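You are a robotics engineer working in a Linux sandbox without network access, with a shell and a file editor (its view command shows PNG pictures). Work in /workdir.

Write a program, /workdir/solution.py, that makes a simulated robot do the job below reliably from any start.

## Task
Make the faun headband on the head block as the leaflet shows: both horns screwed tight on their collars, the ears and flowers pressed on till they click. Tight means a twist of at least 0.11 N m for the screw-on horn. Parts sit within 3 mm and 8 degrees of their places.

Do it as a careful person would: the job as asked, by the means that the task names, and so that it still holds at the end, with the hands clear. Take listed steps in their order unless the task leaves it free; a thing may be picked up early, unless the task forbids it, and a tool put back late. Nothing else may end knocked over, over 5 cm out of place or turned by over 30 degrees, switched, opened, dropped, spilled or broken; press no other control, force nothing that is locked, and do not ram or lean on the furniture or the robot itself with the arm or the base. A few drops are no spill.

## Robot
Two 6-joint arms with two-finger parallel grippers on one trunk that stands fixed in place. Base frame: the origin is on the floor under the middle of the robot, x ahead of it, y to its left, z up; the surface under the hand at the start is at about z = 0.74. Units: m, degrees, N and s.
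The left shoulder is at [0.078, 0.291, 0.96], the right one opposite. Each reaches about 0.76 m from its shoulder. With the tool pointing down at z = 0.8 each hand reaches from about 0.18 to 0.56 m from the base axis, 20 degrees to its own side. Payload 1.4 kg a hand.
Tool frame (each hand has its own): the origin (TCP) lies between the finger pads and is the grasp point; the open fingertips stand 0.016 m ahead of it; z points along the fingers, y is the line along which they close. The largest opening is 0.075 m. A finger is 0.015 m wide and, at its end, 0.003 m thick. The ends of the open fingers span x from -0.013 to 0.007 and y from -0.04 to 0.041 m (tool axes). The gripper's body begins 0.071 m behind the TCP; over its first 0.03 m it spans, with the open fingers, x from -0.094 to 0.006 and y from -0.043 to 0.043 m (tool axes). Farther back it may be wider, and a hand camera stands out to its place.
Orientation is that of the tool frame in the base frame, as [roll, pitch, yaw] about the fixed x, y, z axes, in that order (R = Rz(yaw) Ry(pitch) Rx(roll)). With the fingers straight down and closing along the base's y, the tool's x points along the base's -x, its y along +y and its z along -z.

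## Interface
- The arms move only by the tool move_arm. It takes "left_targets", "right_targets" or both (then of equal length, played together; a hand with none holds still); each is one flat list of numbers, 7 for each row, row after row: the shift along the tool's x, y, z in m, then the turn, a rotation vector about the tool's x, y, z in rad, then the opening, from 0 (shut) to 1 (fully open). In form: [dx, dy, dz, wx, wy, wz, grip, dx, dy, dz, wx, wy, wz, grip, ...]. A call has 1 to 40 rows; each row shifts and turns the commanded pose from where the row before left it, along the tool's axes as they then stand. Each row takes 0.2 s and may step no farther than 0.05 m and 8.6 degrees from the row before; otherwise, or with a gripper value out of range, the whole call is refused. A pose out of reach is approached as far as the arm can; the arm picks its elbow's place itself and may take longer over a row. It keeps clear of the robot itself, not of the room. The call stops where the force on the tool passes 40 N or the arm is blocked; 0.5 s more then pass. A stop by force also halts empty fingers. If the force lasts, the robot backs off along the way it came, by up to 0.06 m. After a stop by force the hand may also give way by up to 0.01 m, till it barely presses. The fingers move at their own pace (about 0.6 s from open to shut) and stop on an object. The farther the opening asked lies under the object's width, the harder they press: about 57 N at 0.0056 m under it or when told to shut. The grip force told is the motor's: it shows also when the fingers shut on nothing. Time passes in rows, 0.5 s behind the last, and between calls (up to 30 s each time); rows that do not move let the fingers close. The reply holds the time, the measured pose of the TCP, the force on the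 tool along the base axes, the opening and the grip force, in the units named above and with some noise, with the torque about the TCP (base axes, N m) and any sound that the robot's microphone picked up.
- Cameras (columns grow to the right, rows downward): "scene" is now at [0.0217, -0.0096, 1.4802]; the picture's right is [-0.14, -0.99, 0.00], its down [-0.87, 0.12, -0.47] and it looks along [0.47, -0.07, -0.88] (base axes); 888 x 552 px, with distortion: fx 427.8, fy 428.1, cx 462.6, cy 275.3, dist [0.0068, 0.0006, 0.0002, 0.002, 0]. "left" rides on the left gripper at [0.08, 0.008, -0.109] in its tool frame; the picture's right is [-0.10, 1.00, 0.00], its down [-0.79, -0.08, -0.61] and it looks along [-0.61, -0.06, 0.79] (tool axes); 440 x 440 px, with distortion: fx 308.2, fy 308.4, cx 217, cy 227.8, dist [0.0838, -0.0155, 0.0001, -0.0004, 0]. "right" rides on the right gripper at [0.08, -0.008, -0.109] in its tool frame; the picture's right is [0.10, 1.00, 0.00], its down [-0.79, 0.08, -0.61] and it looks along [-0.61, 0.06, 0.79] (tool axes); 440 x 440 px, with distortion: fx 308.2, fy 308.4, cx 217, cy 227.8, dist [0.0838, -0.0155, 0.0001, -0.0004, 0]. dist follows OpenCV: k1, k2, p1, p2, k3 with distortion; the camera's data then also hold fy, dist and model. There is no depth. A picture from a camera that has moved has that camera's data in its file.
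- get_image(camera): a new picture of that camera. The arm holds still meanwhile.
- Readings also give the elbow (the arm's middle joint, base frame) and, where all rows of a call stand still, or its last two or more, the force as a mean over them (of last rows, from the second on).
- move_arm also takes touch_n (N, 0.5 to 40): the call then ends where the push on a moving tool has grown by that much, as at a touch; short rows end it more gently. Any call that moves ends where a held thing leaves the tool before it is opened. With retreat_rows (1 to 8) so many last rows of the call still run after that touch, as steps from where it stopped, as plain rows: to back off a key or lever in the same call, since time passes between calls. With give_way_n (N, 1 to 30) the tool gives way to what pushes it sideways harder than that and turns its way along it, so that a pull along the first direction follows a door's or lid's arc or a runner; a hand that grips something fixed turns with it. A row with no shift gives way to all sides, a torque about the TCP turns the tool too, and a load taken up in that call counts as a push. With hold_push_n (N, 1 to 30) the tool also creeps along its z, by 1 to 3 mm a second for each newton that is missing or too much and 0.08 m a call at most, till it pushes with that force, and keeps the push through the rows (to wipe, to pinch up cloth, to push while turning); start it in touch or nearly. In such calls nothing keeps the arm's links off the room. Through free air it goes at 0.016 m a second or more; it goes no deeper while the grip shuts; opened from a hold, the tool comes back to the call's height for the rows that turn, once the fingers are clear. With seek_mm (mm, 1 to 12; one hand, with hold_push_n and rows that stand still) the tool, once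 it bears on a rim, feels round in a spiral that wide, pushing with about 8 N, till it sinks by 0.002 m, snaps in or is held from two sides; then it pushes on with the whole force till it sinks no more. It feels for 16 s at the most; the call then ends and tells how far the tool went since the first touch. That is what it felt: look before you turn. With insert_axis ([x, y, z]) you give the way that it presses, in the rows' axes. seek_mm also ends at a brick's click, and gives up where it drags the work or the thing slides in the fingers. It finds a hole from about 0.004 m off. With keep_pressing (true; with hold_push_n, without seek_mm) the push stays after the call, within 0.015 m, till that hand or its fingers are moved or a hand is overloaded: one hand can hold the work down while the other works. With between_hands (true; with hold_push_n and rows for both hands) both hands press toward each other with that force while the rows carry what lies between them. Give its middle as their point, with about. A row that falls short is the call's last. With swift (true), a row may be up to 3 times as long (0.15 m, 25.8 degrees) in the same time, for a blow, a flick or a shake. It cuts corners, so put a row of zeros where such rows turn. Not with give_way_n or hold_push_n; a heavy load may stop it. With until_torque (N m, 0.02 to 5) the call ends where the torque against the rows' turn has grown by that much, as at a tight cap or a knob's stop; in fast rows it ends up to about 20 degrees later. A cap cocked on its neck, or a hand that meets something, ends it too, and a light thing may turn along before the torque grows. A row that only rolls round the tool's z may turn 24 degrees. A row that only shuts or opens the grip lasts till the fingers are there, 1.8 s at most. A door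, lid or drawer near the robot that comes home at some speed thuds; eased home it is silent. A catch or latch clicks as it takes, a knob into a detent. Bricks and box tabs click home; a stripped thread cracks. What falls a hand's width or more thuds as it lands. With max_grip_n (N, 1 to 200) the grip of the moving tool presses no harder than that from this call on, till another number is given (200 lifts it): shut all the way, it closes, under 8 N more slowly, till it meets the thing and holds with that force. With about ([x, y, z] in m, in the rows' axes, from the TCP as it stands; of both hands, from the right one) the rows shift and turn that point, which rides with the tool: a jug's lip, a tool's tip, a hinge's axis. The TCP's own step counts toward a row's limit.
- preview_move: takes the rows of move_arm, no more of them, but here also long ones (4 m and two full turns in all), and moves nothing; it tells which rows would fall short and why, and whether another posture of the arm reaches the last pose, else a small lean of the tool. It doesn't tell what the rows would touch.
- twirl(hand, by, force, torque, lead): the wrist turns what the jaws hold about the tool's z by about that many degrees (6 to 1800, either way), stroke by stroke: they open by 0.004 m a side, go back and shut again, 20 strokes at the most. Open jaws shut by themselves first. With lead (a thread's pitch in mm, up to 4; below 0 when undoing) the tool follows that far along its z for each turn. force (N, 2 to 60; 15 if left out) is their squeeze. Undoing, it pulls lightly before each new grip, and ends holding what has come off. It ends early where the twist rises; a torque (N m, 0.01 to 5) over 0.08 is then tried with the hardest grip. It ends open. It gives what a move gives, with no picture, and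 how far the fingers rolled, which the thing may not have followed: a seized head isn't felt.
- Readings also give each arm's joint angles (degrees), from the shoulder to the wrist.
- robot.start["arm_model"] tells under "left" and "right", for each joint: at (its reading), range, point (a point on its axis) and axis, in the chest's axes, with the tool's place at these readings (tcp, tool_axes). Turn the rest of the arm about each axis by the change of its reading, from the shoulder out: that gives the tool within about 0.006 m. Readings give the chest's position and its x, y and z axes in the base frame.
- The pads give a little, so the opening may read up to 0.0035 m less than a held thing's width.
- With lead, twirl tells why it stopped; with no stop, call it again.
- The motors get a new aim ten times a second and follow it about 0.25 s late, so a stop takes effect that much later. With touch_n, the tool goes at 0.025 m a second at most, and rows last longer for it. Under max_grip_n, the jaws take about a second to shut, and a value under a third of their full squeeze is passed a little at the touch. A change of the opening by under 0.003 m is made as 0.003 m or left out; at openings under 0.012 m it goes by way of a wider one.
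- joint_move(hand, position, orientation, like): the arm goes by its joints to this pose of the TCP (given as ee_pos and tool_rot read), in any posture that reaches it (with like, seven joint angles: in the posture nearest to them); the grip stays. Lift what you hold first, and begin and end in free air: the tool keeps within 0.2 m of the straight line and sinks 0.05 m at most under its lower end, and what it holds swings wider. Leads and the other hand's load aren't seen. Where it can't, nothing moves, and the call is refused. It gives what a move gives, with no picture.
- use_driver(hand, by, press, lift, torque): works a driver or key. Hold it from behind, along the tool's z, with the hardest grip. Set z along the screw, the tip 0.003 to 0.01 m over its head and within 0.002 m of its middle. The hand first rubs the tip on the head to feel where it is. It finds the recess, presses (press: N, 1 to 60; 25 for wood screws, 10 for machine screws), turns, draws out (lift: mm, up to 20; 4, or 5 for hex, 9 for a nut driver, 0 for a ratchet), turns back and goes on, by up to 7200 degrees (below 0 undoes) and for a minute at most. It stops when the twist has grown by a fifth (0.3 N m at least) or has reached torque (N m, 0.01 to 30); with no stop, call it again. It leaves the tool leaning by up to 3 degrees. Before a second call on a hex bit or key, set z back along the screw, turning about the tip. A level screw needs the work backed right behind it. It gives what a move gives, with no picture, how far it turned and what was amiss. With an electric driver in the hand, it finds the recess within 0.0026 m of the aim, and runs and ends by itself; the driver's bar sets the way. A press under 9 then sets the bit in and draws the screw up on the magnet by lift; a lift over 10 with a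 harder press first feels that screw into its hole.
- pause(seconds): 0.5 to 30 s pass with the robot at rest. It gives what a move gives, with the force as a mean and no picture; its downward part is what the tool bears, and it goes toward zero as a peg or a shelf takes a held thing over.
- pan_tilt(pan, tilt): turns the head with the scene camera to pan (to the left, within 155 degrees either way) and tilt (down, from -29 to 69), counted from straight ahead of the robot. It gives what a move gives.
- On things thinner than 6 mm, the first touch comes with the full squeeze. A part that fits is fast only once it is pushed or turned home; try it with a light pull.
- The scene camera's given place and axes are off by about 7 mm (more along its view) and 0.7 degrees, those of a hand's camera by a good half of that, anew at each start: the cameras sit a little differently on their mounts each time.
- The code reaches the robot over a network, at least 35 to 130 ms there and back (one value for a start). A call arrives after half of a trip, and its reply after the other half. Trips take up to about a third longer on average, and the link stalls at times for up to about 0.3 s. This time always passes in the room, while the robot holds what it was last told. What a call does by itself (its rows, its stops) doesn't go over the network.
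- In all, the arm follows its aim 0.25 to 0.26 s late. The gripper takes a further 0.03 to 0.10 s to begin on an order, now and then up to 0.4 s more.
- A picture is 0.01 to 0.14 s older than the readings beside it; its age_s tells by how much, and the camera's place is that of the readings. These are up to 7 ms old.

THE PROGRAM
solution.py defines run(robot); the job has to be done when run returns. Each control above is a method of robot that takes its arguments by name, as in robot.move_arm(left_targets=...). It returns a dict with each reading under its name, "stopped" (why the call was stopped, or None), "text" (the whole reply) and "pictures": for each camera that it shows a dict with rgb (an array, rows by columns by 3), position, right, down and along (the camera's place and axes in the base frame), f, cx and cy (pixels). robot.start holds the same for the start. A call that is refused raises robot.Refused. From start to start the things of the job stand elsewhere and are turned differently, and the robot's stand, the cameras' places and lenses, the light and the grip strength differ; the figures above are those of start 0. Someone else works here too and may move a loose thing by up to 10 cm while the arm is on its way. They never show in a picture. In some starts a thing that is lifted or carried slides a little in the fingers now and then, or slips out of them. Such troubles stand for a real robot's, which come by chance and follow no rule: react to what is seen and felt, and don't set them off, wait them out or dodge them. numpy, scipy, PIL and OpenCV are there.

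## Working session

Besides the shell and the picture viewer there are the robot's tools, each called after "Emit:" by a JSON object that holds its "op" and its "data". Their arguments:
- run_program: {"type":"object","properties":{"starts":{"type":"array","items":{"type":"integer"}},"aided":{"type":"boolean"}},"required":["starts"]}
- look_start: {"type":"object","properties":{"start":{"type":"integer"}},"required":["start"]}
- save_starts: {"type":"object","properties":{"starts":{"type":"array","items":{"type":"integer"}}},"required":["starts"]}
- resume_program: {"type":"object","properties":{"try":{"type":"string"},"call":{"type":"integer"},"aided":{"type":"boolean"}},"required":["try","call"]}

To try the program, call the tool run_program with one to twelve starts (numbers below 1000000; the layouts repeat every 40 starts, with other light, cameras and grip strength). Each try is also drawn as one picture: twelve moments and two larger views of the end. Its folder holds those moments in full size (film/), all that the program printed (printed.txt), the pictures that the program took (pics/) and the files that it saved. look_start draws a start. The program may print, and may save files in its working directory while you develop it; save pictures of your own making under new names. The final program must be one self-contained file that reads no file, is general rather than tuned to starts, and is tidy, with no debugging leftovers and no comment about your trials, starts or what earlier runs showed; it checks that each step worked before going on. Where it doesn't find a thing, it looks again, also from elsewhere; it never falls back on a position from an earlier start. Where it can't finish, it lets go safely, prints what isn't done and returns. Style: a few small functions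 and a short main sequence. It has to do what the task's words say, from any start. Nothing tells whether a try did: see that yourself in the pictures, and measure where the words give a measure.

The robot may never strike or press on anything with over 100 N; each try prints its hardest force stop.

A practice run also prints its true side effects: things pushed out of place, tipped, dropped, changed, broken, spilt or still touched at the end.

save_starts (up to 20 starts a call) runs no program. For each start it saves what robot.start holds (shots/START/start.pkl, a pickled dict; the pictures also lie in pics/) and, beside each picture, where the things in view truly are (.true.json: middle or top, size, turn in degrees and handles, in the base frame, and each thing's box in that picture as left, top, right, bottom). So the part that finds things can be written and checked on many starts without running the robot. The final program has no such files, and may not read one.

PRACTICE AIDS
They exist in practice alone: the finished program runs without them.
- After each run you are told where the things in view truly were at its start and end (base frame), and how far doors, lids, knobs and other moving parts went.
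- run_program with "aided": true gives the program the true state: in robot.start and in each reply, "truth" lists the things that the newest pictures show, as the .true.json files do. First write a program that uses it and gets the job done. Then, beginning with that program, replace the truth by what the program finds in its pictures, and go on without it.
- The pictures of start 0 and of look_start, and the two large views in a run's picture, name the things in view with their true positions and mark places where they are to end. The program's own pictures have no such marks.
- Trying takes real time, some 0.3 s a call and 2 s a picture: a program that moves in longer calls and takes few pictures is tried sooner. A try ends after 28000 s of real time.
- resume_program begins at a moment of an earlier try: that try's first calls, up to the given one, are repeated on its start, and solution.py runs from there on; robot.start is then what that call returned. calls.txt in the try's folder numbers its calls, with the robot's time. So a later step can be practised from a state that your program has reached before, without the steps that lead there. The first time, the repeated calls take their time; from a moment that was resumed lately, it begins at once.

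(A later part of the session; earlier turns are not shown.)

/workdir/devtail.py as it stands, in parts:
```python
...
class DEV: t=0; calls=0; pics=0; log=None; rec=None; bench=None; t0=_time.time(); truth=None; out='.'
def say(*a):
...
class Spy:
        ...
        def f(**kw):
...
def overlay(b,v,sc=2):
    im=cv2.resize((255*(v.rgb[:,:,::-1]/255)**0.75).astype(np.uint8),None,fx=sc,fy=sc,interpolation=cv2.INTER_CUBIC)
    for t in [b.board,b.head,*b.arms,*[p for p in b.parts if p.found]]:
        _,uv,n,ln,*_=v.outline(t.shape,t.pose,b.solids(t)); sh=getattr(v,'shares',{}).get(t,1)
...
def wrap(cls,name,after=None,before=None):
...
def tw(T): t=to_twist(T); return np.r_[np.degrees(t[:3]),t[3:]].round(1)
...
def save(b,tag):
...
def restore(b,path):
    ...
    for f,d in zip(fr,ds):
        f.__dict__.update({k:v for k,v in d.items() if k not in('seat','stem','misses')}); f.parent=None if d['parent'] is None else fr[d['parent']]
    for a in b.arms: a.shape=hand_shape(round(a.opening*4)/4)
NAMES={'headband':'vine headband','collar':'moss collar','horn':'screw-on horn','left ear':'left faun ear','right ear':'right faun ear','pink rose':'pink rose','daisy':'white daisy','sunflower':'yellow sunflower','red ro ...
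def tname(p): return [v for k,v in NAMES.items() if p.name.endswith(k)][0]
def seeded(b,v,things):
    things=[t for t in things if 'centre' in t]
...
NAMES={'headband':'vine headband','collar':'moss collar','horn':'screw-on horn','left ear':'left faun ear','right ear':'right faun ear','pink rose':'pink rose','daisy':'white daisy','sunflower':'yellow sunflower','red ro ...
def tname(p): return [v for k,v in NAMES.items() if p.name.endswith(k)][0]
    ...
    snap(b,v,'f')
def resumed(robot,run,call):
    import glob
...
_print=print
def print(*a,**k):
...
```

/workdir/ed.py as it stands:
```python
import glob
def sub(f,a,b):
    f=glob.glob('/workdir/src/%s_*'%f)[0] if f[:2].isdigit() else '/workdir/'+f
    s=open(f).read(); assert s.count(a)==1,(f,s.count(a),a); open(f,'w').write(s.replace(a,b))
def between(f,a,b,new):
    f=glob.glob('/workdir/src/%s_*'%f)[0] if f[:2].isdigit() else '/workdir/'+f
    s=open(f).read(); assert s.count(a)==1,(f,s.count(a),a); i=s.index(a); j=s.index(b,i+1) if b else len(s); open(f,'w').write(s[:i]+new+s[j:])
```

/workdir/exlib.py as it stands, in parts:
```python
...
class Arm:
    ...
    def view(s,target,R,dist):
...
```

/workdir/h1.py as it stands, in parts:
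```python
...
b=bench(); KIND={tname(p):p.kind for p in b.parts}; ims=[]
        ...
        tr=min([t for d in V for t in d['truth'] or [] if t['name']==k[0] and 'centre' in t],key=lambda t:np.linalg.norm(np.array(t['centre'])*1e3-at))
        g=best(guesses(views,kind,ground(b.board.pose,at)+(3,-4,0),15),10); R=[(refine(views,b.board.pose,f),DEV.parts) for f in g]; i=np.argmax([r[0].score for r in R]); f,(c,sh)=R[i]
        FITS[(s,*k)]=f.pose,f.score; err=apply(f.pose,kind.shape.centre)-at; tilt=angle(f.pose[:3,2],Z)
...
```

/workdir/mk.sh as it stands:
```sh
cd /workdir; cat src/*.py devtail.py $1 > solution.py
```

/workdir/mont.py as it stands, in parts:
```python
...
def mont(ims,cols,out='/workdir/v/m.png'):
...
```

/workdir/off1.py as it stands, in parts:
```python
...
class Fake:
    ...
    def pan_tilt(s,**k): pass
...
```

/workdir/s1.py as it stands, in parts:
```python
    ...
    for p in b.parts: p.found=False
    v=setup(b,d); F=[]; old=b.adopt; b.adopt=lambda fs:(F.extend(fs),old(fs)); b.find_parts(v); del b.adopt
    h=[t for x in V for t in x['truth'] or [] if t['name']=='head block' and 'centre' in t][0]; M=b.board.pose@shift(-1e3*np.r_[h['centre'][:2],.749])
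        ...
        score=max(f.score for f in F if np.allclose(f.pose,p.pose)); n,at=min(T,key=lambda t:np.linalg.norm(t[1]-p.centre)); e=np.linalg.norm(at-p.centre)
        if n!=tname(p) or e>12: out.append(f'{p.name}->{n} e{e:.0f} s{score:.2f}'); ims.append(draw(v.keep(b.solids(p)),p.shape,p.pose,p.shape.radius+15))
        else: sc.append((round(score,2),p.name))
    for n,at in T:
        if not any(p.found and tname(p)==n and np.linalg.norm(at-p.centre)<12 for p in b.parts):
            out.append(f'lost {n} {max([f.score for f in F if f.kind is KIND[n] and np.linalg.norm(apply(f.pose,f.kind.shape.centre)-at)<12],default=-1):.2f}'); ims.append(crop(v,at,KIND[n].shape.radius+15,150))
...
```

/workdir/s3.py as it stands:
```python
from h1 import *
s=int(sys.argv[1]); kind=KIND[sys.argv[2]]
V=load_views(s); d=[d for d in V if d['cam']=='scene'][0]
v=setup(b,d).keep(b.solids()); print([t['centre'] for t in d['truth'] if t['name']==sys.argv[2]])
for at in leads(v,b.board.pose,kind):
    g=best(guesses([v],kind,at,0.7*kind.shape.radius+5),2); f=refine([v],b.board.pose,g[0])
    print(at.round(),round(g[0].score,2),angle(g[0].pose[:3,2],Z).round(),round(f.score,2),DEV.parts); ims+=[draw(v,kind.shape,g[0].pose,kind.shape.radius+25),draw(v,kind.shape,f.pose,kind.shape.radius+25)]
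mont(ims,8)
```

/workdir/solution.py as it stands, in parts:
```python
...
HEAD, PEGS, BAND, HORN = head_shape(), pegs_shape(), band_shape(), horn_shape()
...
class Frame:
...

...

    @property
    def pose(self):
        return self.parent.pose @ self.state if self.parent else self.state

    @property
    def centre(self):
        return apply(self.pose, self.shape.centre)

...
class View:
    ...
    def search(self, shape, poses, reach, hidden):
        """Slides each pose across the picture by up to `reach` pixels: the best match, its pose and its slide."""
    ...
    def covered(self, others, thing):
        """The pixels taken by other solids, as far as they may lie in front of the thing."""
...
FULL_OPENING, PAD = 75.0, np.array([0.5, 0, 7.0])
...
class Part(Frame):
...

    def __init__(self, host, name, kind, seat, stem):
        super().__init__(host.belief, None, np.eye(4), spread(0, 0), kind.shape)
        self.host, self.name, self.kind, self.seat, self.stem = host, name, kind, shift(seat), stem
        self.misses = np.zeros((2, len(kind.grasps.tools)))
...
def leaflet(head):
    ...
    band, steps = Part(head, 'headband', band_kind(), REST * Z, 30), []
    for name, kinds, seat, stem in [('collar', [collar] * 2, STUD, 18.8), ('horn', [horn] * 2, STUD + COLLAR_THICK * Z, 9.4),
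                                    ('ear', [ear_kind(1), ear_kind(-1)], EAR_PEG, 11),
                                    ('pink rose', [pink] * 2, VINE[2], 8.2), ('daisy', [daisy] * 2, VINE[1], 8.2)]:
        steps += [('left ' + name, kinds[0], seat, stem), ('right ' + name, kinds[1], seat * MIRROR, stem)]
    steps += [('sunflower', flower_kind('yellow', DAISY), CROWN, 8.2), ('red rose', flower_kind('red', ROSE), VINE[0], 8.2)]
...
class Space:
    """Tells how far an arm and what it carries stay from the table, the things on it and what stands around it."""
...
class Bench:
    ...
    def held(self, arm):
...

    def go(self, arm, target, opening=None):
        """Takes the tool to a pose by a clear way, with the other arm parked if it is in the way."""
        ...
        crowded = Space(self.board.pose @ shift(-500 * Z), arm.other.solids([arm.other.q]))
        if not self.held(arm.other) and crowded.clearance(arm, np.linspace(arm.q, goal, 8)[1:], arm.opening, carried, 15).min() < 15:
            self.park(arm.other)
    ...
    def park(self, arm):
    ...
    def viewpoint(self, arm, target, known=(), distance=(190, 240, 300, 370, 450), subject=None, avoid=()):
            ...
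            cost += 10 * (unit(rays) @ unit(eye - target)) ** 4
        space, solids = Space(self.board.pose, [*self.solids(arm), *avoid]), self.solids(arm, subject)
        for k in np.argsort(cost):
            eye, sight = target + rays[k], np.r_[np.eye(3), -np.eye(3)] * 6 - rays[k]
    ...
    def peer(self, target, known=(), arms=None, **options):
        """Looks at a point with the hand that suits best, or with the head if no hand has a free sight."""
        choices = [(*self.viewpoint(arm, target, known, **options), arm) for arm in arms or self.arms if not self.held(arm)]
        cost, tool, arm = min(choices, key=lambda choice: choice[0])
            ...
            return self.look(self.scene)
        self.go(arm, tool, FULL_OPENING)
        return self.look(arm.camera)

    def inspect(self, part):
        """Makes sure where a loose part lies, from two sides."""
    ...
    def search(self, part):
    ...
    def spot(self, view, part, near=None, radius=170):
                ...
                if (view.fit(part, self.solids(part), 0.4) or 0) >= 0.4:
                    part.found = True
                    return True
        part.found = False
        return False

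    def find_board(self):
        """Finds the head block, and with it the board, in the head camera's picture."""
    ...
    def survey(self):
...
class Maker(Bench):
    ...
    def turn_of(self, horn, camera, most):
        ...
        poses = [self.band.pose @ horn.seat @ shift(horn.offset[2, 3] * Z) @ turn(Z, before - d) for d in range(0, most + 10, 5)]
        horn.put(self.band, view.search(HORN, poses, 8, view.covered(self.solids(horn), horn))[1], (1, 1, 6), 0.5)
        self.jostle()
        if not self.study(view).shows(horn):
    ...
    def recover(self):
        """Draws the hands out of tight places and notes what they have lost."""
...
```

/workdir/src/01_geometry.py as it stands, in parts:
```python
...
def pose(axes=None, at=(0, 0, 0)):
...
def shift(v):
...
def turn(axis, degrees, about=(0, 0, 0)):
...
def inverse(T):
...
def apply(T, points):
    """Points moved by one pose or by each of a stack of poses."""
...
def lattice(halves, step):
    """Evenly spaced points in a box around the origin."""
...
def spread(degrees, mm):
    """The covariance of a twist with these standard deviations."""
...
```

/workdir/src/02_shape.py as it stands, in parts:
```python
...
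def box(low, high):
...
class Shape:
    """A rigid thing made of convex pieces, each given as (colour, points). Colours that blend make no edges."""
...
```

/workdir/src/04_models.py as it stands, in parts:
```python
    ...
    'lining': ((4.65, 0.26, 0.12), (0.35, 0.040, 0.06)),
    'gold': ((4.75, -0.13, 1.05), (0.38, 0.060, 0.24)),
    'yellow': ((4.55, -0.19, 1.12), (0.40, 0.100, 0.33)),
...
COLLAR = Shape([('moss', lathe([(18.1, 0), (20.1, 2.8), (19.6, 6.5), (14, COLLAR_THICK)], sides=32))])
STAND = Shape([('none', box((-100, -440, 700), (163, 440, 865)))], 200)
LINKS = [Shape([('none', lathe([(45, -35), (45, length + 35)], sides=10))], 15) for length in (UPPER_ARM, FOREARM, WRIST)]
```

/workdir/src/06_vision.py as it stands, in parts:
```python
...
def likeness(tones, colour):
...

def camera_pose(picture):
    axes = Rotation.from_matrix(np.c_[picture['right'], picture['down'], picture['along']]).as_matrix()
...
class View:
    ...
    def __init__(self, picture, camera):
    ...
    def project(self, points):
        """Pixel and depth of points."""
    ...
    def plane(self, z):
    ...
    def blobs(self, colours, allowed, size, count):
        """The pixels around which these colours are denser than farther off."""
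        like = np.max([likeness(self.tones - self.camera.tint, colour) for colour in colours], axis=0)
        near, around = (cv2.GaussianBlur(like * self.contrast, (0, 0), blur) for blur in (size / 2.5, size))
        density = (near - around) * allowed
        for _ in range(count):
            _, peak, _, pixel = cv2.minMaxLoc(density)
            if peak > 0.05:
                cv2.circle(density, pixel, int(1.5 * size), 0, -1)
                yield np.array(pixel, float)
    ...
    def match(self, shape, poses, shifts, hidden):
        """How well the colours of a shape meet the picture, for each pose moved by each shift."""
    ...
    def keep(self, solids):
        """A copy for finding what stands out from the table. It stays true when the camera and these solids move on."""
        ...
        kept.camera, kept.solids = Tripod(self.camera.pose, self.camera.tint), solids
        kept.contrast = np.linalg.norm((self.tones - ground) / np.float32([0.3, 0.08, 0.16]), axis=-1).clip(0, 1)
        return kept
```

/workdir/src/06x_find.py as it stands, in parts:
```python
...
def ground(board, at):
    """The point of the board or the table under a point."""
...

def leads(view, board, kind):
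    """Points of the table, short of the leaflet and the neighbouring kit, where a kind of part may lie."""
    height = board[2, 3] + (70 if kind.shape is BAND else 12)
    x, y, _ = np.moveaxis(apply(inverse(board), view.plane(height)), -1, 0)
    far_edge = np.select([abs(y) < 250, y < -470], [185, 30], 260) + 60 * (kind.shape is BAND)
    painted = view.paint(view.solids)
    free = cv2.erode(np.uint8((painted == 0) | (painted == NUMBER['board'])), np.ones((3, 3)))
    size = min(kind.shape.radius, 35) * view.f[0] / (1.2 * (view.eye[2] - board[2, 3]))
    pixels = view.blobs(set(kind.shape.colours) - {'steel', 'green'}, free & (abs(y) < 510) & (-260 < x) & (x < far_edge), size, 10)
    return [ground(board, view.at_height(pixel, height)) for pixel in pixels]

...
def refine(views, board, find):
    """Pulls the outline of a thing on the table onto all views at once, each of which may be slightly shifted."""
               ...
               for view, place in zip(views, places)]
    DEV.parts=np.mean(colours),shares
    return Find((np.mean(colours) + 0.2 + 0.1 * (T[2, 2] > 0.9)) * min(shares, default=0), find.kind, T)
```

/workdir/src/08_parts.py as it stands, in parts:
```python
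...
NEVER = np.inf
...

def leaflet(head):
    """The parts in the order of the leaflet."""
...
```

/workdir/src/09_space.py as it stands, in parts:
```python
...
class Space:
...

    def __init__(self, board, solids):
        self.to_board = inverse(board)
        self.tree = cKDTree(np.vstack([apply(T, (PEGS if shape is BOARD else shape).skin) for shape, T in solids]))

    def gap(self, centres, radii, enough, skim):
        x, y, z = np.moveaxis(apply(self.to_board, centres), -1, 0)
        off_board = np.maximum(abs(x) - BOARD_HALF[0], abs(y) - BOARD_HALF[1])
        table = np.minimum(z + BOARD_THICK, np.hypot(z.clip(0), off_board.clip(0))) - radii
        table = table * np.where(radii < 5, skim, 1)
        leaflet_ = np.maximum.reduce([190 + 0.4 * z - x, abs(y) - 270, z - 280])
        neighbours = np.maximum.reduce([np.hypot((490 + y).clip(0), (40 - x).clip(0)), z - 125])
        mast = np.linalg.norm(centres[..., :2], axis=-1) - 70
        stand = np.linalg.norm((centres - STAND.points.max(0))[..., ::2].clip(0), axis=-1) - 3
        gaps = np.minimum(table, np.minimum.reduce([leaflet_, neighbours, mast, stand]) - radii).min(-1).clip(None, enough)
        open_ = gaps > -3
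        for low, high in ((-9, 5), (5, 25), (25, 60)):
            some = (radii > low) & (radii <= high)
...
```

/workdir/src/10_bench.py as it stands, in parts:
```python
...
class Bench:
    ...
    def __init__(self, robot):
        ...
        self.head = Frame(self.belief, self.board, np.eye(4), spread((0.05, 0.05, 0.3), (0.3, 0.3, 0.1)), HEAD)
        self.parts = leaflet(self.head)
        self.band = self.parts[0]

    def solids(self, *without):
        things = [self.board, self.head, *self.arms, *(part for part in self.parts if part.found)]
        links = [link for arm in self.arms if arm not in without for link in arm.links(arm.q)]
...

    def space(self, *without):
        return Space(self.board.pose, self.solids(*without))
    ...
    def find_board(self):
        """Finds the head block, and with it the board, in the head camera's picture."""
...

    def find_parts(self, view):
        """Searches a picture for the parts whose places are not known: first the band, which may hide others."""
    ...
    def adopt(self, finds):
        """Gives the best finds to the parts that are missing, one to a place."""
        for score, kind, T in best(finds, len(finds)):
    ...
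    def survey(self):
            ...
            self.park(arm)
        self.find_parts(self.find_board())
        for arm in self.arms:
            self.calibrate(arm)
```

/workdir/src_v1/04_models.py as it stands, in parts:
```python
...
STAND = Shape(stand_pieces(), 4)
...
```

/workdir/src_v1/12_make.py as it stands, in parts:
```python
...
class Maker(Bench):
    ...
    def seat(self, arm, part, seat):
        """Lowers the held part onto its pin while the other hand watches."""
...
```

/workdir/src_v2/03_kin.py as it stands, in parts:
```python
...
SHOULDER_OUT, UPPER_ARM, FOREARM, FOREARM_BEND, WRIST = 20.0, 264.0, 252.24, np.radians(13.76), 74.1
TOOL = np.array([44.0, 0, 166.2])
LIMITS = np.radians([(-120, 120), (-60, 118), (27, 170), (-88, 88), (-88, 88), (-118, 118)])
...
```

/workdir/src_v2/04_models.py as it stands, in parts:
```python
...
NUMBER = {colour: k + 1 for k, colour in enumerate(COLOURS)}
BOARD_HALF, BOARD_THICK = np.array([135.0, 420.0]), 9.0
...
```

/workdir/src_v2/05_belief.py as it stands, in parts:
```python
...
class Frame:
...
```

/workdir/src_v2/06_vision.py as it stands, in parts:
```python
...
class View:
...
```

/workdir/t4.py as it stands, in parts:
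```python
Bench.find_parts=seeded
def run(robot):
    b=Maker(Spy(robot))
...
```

View /workdir/v/m.png

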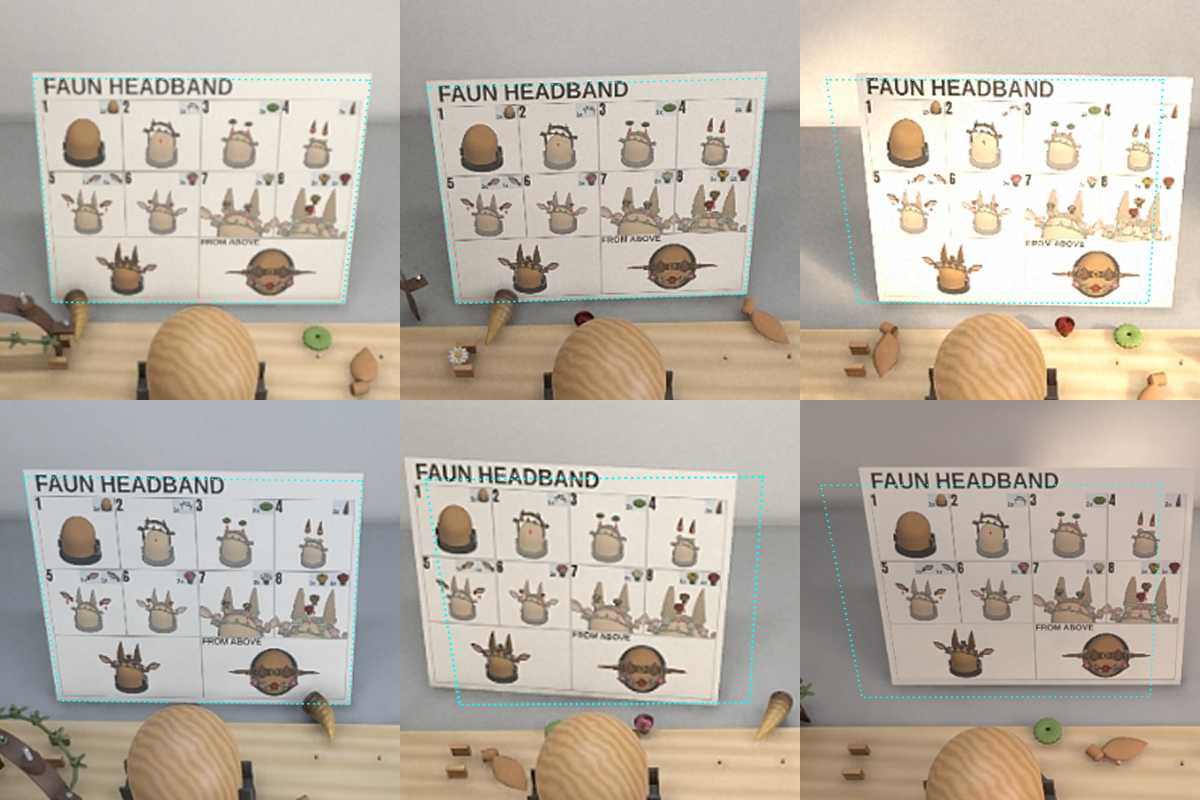

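```bash
cd /workdir && cat > e.py <<'E'
from ed import *
sub('04',"STAND = Shape([('none', box((-100, -440, 700), (163, 440, 865)))], 200)\n","""STAND = Shape([('none', box((-100, -440, 700), (163, 440, 865)))], 200)
NEIGHBOURS = Shape([('none', box((40, -900, 0), (400, -495, 125)))], 200)
LEAFLET = Shape([('white', box((0, -210, 0), (3, 210, 299)))], 8)
""")
between('09','    def __init__(self, board, solids):',"        open_ = gaps > -3\n        for low",'''    def __init__(self, board, solids):
        boxes = STAND, NEIGHBOURS, LEAFLET
        self.to_board, self.boxes = inverse(board), [(shape.points, inverse(T)) for shape, T in solids if shape in boxes]
        skins = [apply(T, (PEGS if shape is BOARD else shape).skin) for shape, T in solids if shape not in boxes]
        self.tree = cKDTree(np.vstack(skins))

    def gap(self, centres, radii, enough, skim):
        x, y, z = np.moveaxis(apply(self.to_board, centres), -1, 0)
        off_board = np.maximum(abs(x) - BOARD_HALF[0], abs(y) - BOARD_HALF[1])
        table = np.minimum(z + BOARD_THICK, np.hypot(z.clip(0), off_board.clip(0))) - radii
        far = np.linalg.norm(centres[..., :2], axis=-1) - MAST
        for corners, T in self.boxes:
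            at = apply(T, centres)
            far = np.minimum(far, np.linalg.norm(at - at.clip(corners[0], corners[-1]), axis=-1) - 3)
        gaps = np.minimum(table * np.where(radii < 5, skim, 1), far - radii).min(-1).clip(None, enough)
''')
sub('03',"TOOL = np.array([44.0, 0, 166.2])","TOOL, MAST = np.array([44.0, 0, 166.2]), 70")
between('06x','def leads(','    painted =','''def leads(view, board, kind):
    """Points of the table where a kind of part may lie."""
    height = board[2, 3] + (70 if kind.shape is BAND else 12)
    x, y, _ = np.moveaxis(apply(inverse(board), view.plane(height)), -1, 0)
''')
sub('06x',"(abs(y) < 510) & (-260 < x) & (x < far_edge)","(abs(y + 20) < 495) & (abs(x - 25) < 237)")
sub('08',"def leaflet(head):","def kit(head):")
sub('10',"        self.parts = leaflet(self.head)\n","        self.leaflet = Frame(self.belief, self.board, shift(500 * X), spread(0, 0), LEAFLET)\n        self.parts = kit(self.head)\n")
between('10',"        things = [self.board, self.head, *self.arms","    def space(",'''        things = [self.board, self.head, self.leaflet, *self.arms, *(part for part in self.parts if part.found)]
        links = [link for arm in self.arms if arm not in without for link in arm.links(arm.q)]
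        fixed = [(STAND, np.eye(4)), (NEIGHBOURS, self.board.pose)]
        return [(thing.shape, thing.pose) for thing in things if thing not in without] + links + fixed

''')
sub('10',"    def find_parts(self, view):",'''    def find_leaflet(self, view):
        """Finds the leaflet behind the board. If it is not made out, it counts as standing right at the board's edge."""
        def fit_from(at, least=NEVER):
            self.leaflet.put(self.board, self.board.pose @ shift(at) @ turn(Y, 27), (0.1, 1, 2.5), (8, 8, 0.5))
            return view.fit(self.leaflet, self.solids(self.leaflet), least) or 0
        if fit_from(max(lattice((30, 60, 0), 15) + (200, 0, -BOARD_THICK), key=fit_from), 0.5) < 0.5:
            fit_from((165, 0, -BOARD_THICK))

    def find_parts(self, view):''')
sub('10',"        self.find_parts(self.find_board())\n","        view = self.find_board()\n        self.find_leaflet(view)\n        self.find_parts(view)\n")
sub('s1.py',"v=setup(b,d); F=[]","v=setup(b,d); b.belief.cov*=0; b.find_leaflet(v); print('L',tw(b.leaflet.state)[1:5],round(time.time()-t0),end=' '); F=[]")
sub('s1.py',"if n!=tname(p) or e>12","if n!=tname(p) or e>(28 if 'horn' in n else 15)")
sub('s1.py',"np.linalg.norm(at-p.centre)<12","np.linalg.norm(at-p.centre)<(28 if 'horn' in n else 15)")
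E
python e.py; cat > s1.sh <<'E'
(python s1.py 6 12 > v/s1b.txt; cp v/m.png v/mb.png ) &  (sleep 8; python s1.py 0 6 > v/s1a.txt; cp v/m.png v/ma.png) ; wait ; cat v/s1a.txt v/s1b.txt
python -c "
import cv2,numpy as np
cv2.imwrite('v/m.png',np.vstack([cv2.imread('v/ma.png'),cv2.imread('v/mb.png')]))"
E
sh s1.sh
```

```text
L [ 26.8  -0.4 192.1   4.9] 4
0 13 20s min 0.35 sunflower false 0.37 | MISSING left daisy | MISSING right daisy | lost white daisy -1.00 | lost white daisy -1.00
L [ 26.6   1.  184.2   4.8] 5
1 13 22s min 0.34 right daisy false 0.25 | 
L [ 27.3  -1.5 186.5 -31.5] 4
2 13 20s min 0.46 red rose false 0.38 | right ear->left faun ear e3 s0.63 | MISSING right daisy | lost right faun ear 0.50 | lost white daisy -1.00
L [ 28.   -0.1 189.3   6.2] 5
3 12 20s min 0.33 sunflower false 0.25 | MISSING right pink rose | MISSING right daisy | lost white daisy -1.00
L [ 27.4  -5.1 206.5  46.5] 4
4 13 19s min 0.53 sunflower false 0.42 | MISSING right collar | left daisy->vine headband e288 s0.23 | MISSING right daisy | lost moss collar 0.00 | lost white daisy -1.00 | lost white daisy -1.00
L [ 28.6  -0.4 218.4 -38.2] 6
5 13 24s min 0.37 right pink rose false 0.15 | 
L [ 27.  -0. 165.  -0.] 4
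6 13 23s min 0.38 left daisy false 0.30 | MISSING right daisy | lost white daisy -1.00
L [ 26.7  -3.5 204.1 -32.1] 4
7 13 23s min 0.29 sunflower false 0.41 | MISSING right daisy | lost white daisy -1.00
L [ 27.3  -1.9 172.5   3.2] 3
8 13 20s min 0.33 sunflower false 0.33 | MISSING right daisy | lost white daisy -1.00
L [ 27.8  -0.7 217.7  50.2] 4
9 12 19s min 0.36 right daisy false 0.29 | MISSING right collar
L [ 26.9  -5.8 188.  -41.6] 4
10 13 20s min 0.37 sunflower false 0.40 | MISSING right daisy | lost white daisy -1.00
L [ 26.8   3.  213.3  64.4] 4
11 13 19s min 0.36 sunflower false 0.30 | 
```

View /workdir/v/m.png

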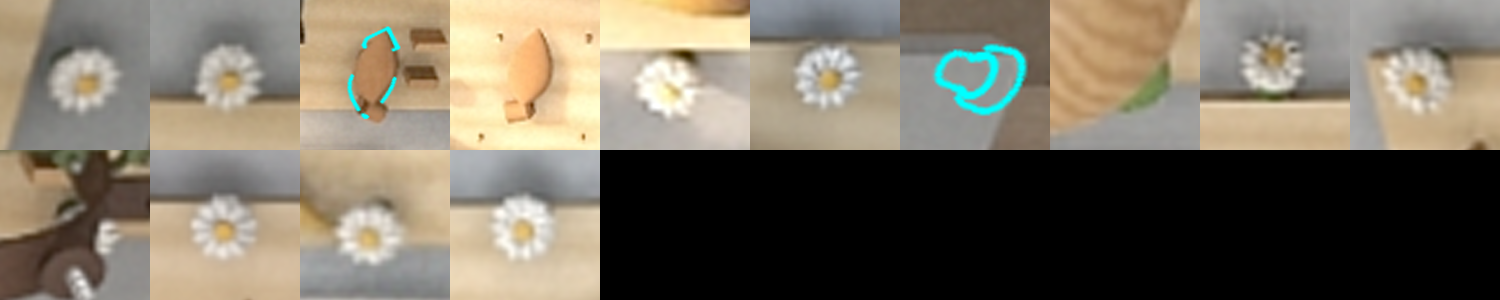

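```bash
cd /workdir && sed -i 's/^v=setup(b,d).keep(b.solids());/v=setup(b,d); b.belief.cov*=0; b.find_leaflet(v); v=v.keep(b.solids());/' s3.py; python s3.py 0 'white daisy' | sed 's/np.float64//g' | cut -c1-80;  cp v/m.png v/a.png; python s3.py 7 'white daisy' | sed 's/np.float64//g'| cut -c1-80 | head -6; python -c "
import cv2,numpy as np
cv2.imwrite('v/m.png',np.vstack([cv2.imread('v/a.png'),cv2.imread('v/m.png')[:150]]))"
```

```text
[[0.413, 0.412, 0.752], [0.331, 0.13, 0.752]]
[462. 291. 750.] 0.2 63.0 0.11 ((0.1787754822503735), [(0.28156638311703924)])
[642. -67. 740.] 0.19 137.0 0.05 ((0.18724380652050315), [(0.1416371566029637)])
[640. -11. 740.] 0.17 137.0 0.06 ((0.17479670951661563), [(0.15116004997203009)]
[613. 235. 749.] 0.23 137.0 0.16 ((0.2126056191123983), [(0.3866148788974147)])
[ 494. -448.  749.] 0.2 137.0 0.08 ((0.18909535449505213), [(0.2094747254096937)
[300. 435. 742.] 0.21 90.0 0.15 ((0.20676180202917852), [(0.37400346288967745)])
[620. 325. 740.] 0.25 137.0 0.12 ((0.2247162792310169), [(0.28543308486820906)])
[ 323. -310.  741.] 0.18 137.0 0.14 ((0.15873206615761945), [(0.3840722063603397
[616. 260. 749.] 0.21 137.0 0.12 ((0.17935146780510966), [(0.3157094933950481)])
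[ 320. -360.  741.] 0.17 63.0 0.12 ((0.16113484785345414), [(0.3450085263456571)
[[0.353, 0.512, 0.761], [0.348, -0.024, 0.761]]
[533. 513. 750.] 0.13 63.0 0.04 ((0.15733900555868896), [(0.10726796330374225)])
[617. 290. 750.] 0.22 63.0 0.18 ((0.17855831502899344), [(0.4635012394083781)])
[283. 585. 742.] 0.23 90.0 0.17 ((0.20177050291099055), [(0.42150552744926023)])
[365. 515. 751.] 0.3 180.0 0.36 ((0.27469550472154713), [(0.7670915502664066)])
[355. 529. 751.] 0.3 63.0 0.31 ((0.2377805559737851), [(0.7029790815471565)])
```

View /workdir/v/m.png

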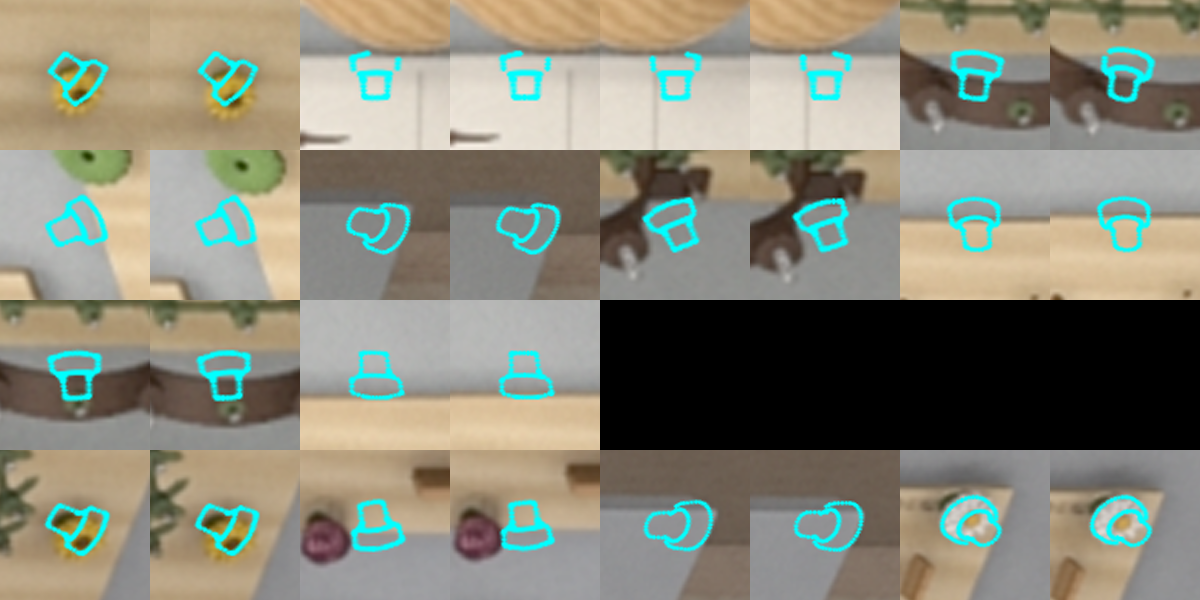

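```bash
cd /workdir && cat > e.py <<'E'
from ed import *
sub('04',"'gold': ((4.75, -0.13, 1.05), (0.38, 0.060, 0.24))","'gold': ((4.75, -0.07, 0.88), (0.38, 0.075, 0.27))")
sub('06',"""        near, around = (cv2.GaussianBlur(like * self.contrast, (0, 0), blur) for blur in (size / 2.5, size))
        density = (near - around) * allowed
""","""        density = np.subtract(*(cv2.GaussianBlur(like * self.contrast * allowed, (0, 0), blur) for blur in (size / 2.5, size)))
""")
sub('06',"np.linalg.norm((self.tones - ground) / np.float32([0.3, 0.08, 0.16]), axis=-1).clip(0, 1)","contrast_of(self.tones, ground)")
sub('06',"def camera_pose(",'''def contrast_of(tones, ground):
    return np.linalg.norm((tones - ground) / np.float32([0.3, 0.08, 0.16]), axis=-1).clip(0, 1)


def camera_pose(''')
between('06x',"    free = cv2.erode","    return [ground(",'''    free = ((painted == 0) | (painted == NUMBER['board'])) & (abs(y + 20) < 495) & (abs(x - 25) < 237)
    table = view.tones[free & (painted == 0)]
    if len(table) > 0.2 * free.sum():
        free = free * contrast_of(view.tones, np.median(table, axis=0)) ** 2
    size = min(kind.shape.radius, 35) * view.f[0] / (1.2 * (view.eye[2] - board[2, 3]))
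    pixels = view.blobs(set(kind.shape.colours) - {'steel', 'green'}, free, size, 10)
''')
E
python e.py; sh s1.sh | grep -v ^L
```

```text
0 13 21s min 0.35 sunflower false 0.37 | left daisy->moss collar e146 s0.24 | MISSING right daisy | lost white daisy -1.00 | lost white daisy -1.00
1 13 21s min 0.42 red rose false 0.26 | 
2 13 20s min 0.26 right daisy false 0.35 | right ear->left faun ear e3 s0.63 | lost right faun ear 0.50
3 12 21s min 0.33 sunflower false 0.25 | MISSING right pink rose
4 13 20s min 0.4 left daisy false 0.15 | MISSING right collar | MISSING right daisy | lost moss collar 0.00 | lost white daisy -1.00
5 13 23s min 0.34 right pink rose false 0.18 | 
6 13 23s min 0.49 right pink rose false 0.35 | MISSING right daisy | lost white daisy -1.00
7 13 21s min 0.29 sunflower false 0.28 | 
8 13 20s min 0.38 sunflower false 0.00 | MISSING right daisy | lost white daisy -1.00
9 12 20s min 0.49 sunflower false 0.41 | MISSING right collar
10 13 20s min 0.37 sunflower false 0.42 | 
11 13 20s min 0.36 sunflower false 0.18 | 
```

```bash
cd /workdir && cat > s5.py <<'E'
from h1 import *
kind=KIND['white daisy']
for s in map(int,sys.argv[1:]):
    V=load_views(s); d=[d for d in V if d['cam']=='scene'][0]
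    v=setup(b,d); b.belief.cov*=0; b.find_leaflet(v); v=v.keep(b.solids()); G=[]
    old=v.blobs; v.blobs=lambda *a:(G.extend(a),old(*a))[1]
    L=leads(v,b.board.pose,kind); print(G[2])
    like=np.max([likeness(v.tones-v.camera.tint,c) for c in G[0]],0)*v.contrast*G[1]
    im=cv2.cvtColor(np.uint8(like*255),cv2.COLOR_GRAY2BGR)
    for at in L: cv2.circle(im,tuple(v.project(at+12*Z)[0].astype(int)),9,(0,0,255))
    uv=v.project(b.board.pose[:3,3])[0].astype(int); x=np.clip(uv[0]-330,0,888-660); ims.append(cv2.resize(im[uv[1]-100:uv[1]+120,x:x+660],None,fx=1.5,fy=1.5))
mont(ims,1)
E
python s5.py 0 8
```

```text
7.530949602194833
6.888930980391703
```

View /workdir/v/m.png

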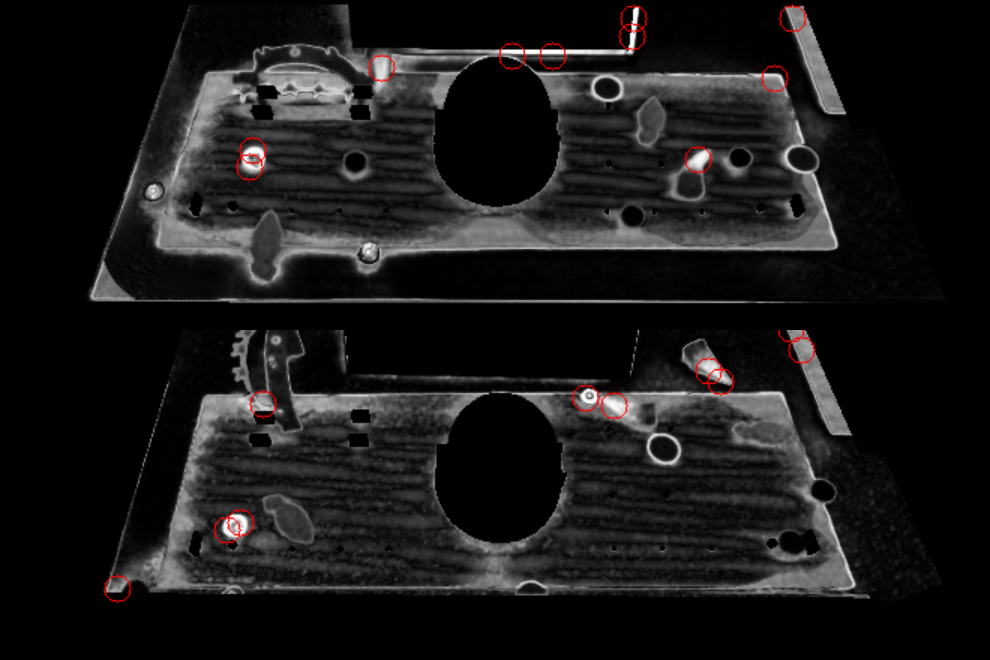

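```bash
cd /workdir && cat > e.py <<'E'
from ed import *
sub('06',"(size / 2.5, size)","(size / 3.5, size / 1.3)")
sub('06',"int(1.5 * size)","int(1.8 * size)")
sub('06x',"size, 10)","size, 14)")
sub('06x',"np.median(table, axis=0)) ** 2","np.median(table, axis=0))")
E
python e.py; sh s1.sh | grep -v ^L
```

```text
0 13 25s min 0.35 sunflower false 0.37 | right daisy->moss collar e149 s0.26 | lost white daisy -1.00
1 13 26s min 0.38 sunflower false 0.14 | 
2 13 25s min 0.26 right daisy false 0.35 | right ear->left faun ear e3 s0.63 | lost right faun ear 0.50
3 12 25s min 0.37 sunflower false 0.27 | MISSING right pink rose
4 13 23s min 0.4 left daisy false 0.43 | MISSING right collar | MISSING right daisy | lost moss collar 0.00 | lost white daisy -1.00
5 13 27s min 0.37 right pink rose false 0.20 | 
6 13 27s min 0.49 right pink rose false 0.34 | MISSING right daisy | sunflower->vine headband e81 s0.24 | lost white daisy -1.00 | lost yellow sunflower -1.00
7 13 26s min 0.3 sunflower false 0.28 | 
8 13 25s min 0.4 right collar false 0.34 | 
9 12 23s min 0.48 sunflower false 0.24 | MISSING right collar
10 13 24s min 0.38 sunflower false 0.41 | 
11 13 25s min 0.35 sunflower false 0.28 | 
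```

```bash
cd /workdir && cat > e.py <<'E'
from ed import *
sub('06x',"    DEV.parts=np.mean(colours),shares\n","")
sub('12',"        horn.put(self.band, view.search(HORN, poses, 8, view.covered(self.solids(horn), horn))[1], (1, 1, 6), 0.5)\n",
"""        scores = view.match(HORN, poses, lattice((4, 4, 0), 1), view.covered(self.solids(horn), horn.centre))
        horn.put(self.band, poses[scores.max(1).argmax()], (1, 1, 6), 0.5)
""")
sub('10',"        space, solids = Space(self.board.pose, [*self.solids(arm), *avoid]), self.solids(arm, subject)\n",
"        space, solids = Space(self.board.pose, [*self.solids(*self.idle()), *avoid]), self.solids(*self.idle(), subject)\n")
sub('10',"for arm in arms or self.arms if not self.held(arm)]","for arm in arms or self.idle()]")
sub('10',"        self.go(arm, tool, FULL_OPENING)\n","""        if arm.other in self.idle():
            self.park(arm.other)
        self.go(arm, tool, FULL_OPENING)
""")
sub('10',"    def go(self,",'''    def idle(self):
        return [arm for arm in self.arms if not self.held(arm)]

    def go(self,''')
sub('10',"if not self.held(arm.other) and crowded","if arm.other in self.idle() and crowded")
sub('10','''                part.found = True

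''','''                part.found = True
        for a, b in itertools.combinations([part for part in self.parts if part.found and part.parent is self.board], 2):
            if a.kind is b.kind and (a.centre - b.centre)[1] * a.seat[1, 3] < 0:
                a.seat, b.seat = b.seat, a.seat

''')
sub('10',"one to a place.","one to a place. Twins get the seats on their sides.")
sub('08',"def __init__(self, host, name, kind, seat, stem):","def __init__(self, host, noun, kind, seat, stem):")
sub('08',"self.host, self.name, self.kind, self.seat, self.stem = host, name,","self.host, self.noun, self.kind, self.seat, self.stem = host, noun,")
sub('08',"    @property\n    def offset(self):",'''    @property
    def name(self):
        return ('', 'left ', 'right ')[int(np.sign(self.seat[1, 3]))] + self.noun

    @property
    def offset(self):''')
sub('08',"for name, kinds, seat, stem in","for noun, kinds, seat, stem in")
sub('08',"[('left ' + name, kinds[0], seat, stem), ('right ' + name, kinds[1]","[(noun, kinds[0], seat, stem), (noun, kinds[1]")
s=open('devtail.py').read()
i=s.index("NAMES={"); j=s.index("def resumed")
s=s[:i]+'''NAMES={'headband':'vine headband','collar':'moss collar','horn':'screw-on horn','left ear':'left faun ear','right ear':'right faun ear','pink rose':'pink rose','daisy':'white daisy','sunflower':'yellow sunflower','red rose':'red rose'}
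def tname(p): return [v for k,v in NAMES.items() if p.name.endswith(k)][0]
'''+s[j:]
s=s.replace("if k not in('seat','stem','misses')","if k not in('stem','misses')").replace("for t in [b.board,b.head,*b.arms","for t in [b.board,b.head,b.leaflet,*b.arms")
open('devtail.py','w').write(s)
sub('t4.py',"Bench.find_parts=seeded\n","")
sub('h1.py',"(refine(views,b.board.pose,f),DEV.parts)","(refine(views,b.board.pose,f),(0,0))")
sub('s3.py',",DEV.parts","")
E
python e.py; cat > t6.py <<'E'
DEV.tag=None
def _keep(s,v,m,*a):
    _pk.dump(dict(old=0,pic=DEV.pic,cam=v.camera.name,pose=v.camera.pose,tint=v.camera.tint,board=s.board.pose,head=s.head.pose,arms=[(a.q,a.opening) for a in s.arms],truth=DEV.truth,tag=DEV.tag),open('views.pkl','ab'))
wrap(Bench,'picture',lambda s,r,m,*a:setattr(DEV,'pic',r)); wrap(Bench,'study',_keep); wrap(Bench,'find_board',_keep)
def run(robot):
    b=Maker(Spy(robot))
    try:
        b.survey(); save(b,'survey')
        for p in b.parts:
            for k in range(4):
                try:
                    if not p.found: DEV.tag='search'; b.search(p)
                    DEV.tag=(tname(p),p.centre); b.inspect(p); break
                except Trouble as e:
                    say('TROUBLE',p.name,e); b.recover()
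                    if 'nowhere' in str(e): break
        for a in b.arms: b.park(a)
        save(b,'all')
    except Exception: say(_tb.format_exc()); _print(_tb.format_exc()[-100:])
    robot.pan_tilt(pan=150,tilt=-20)
E
sh mk.sh t6.py; python -c "
exec(open('solution.py').read())"
```

```text
(no output)
```

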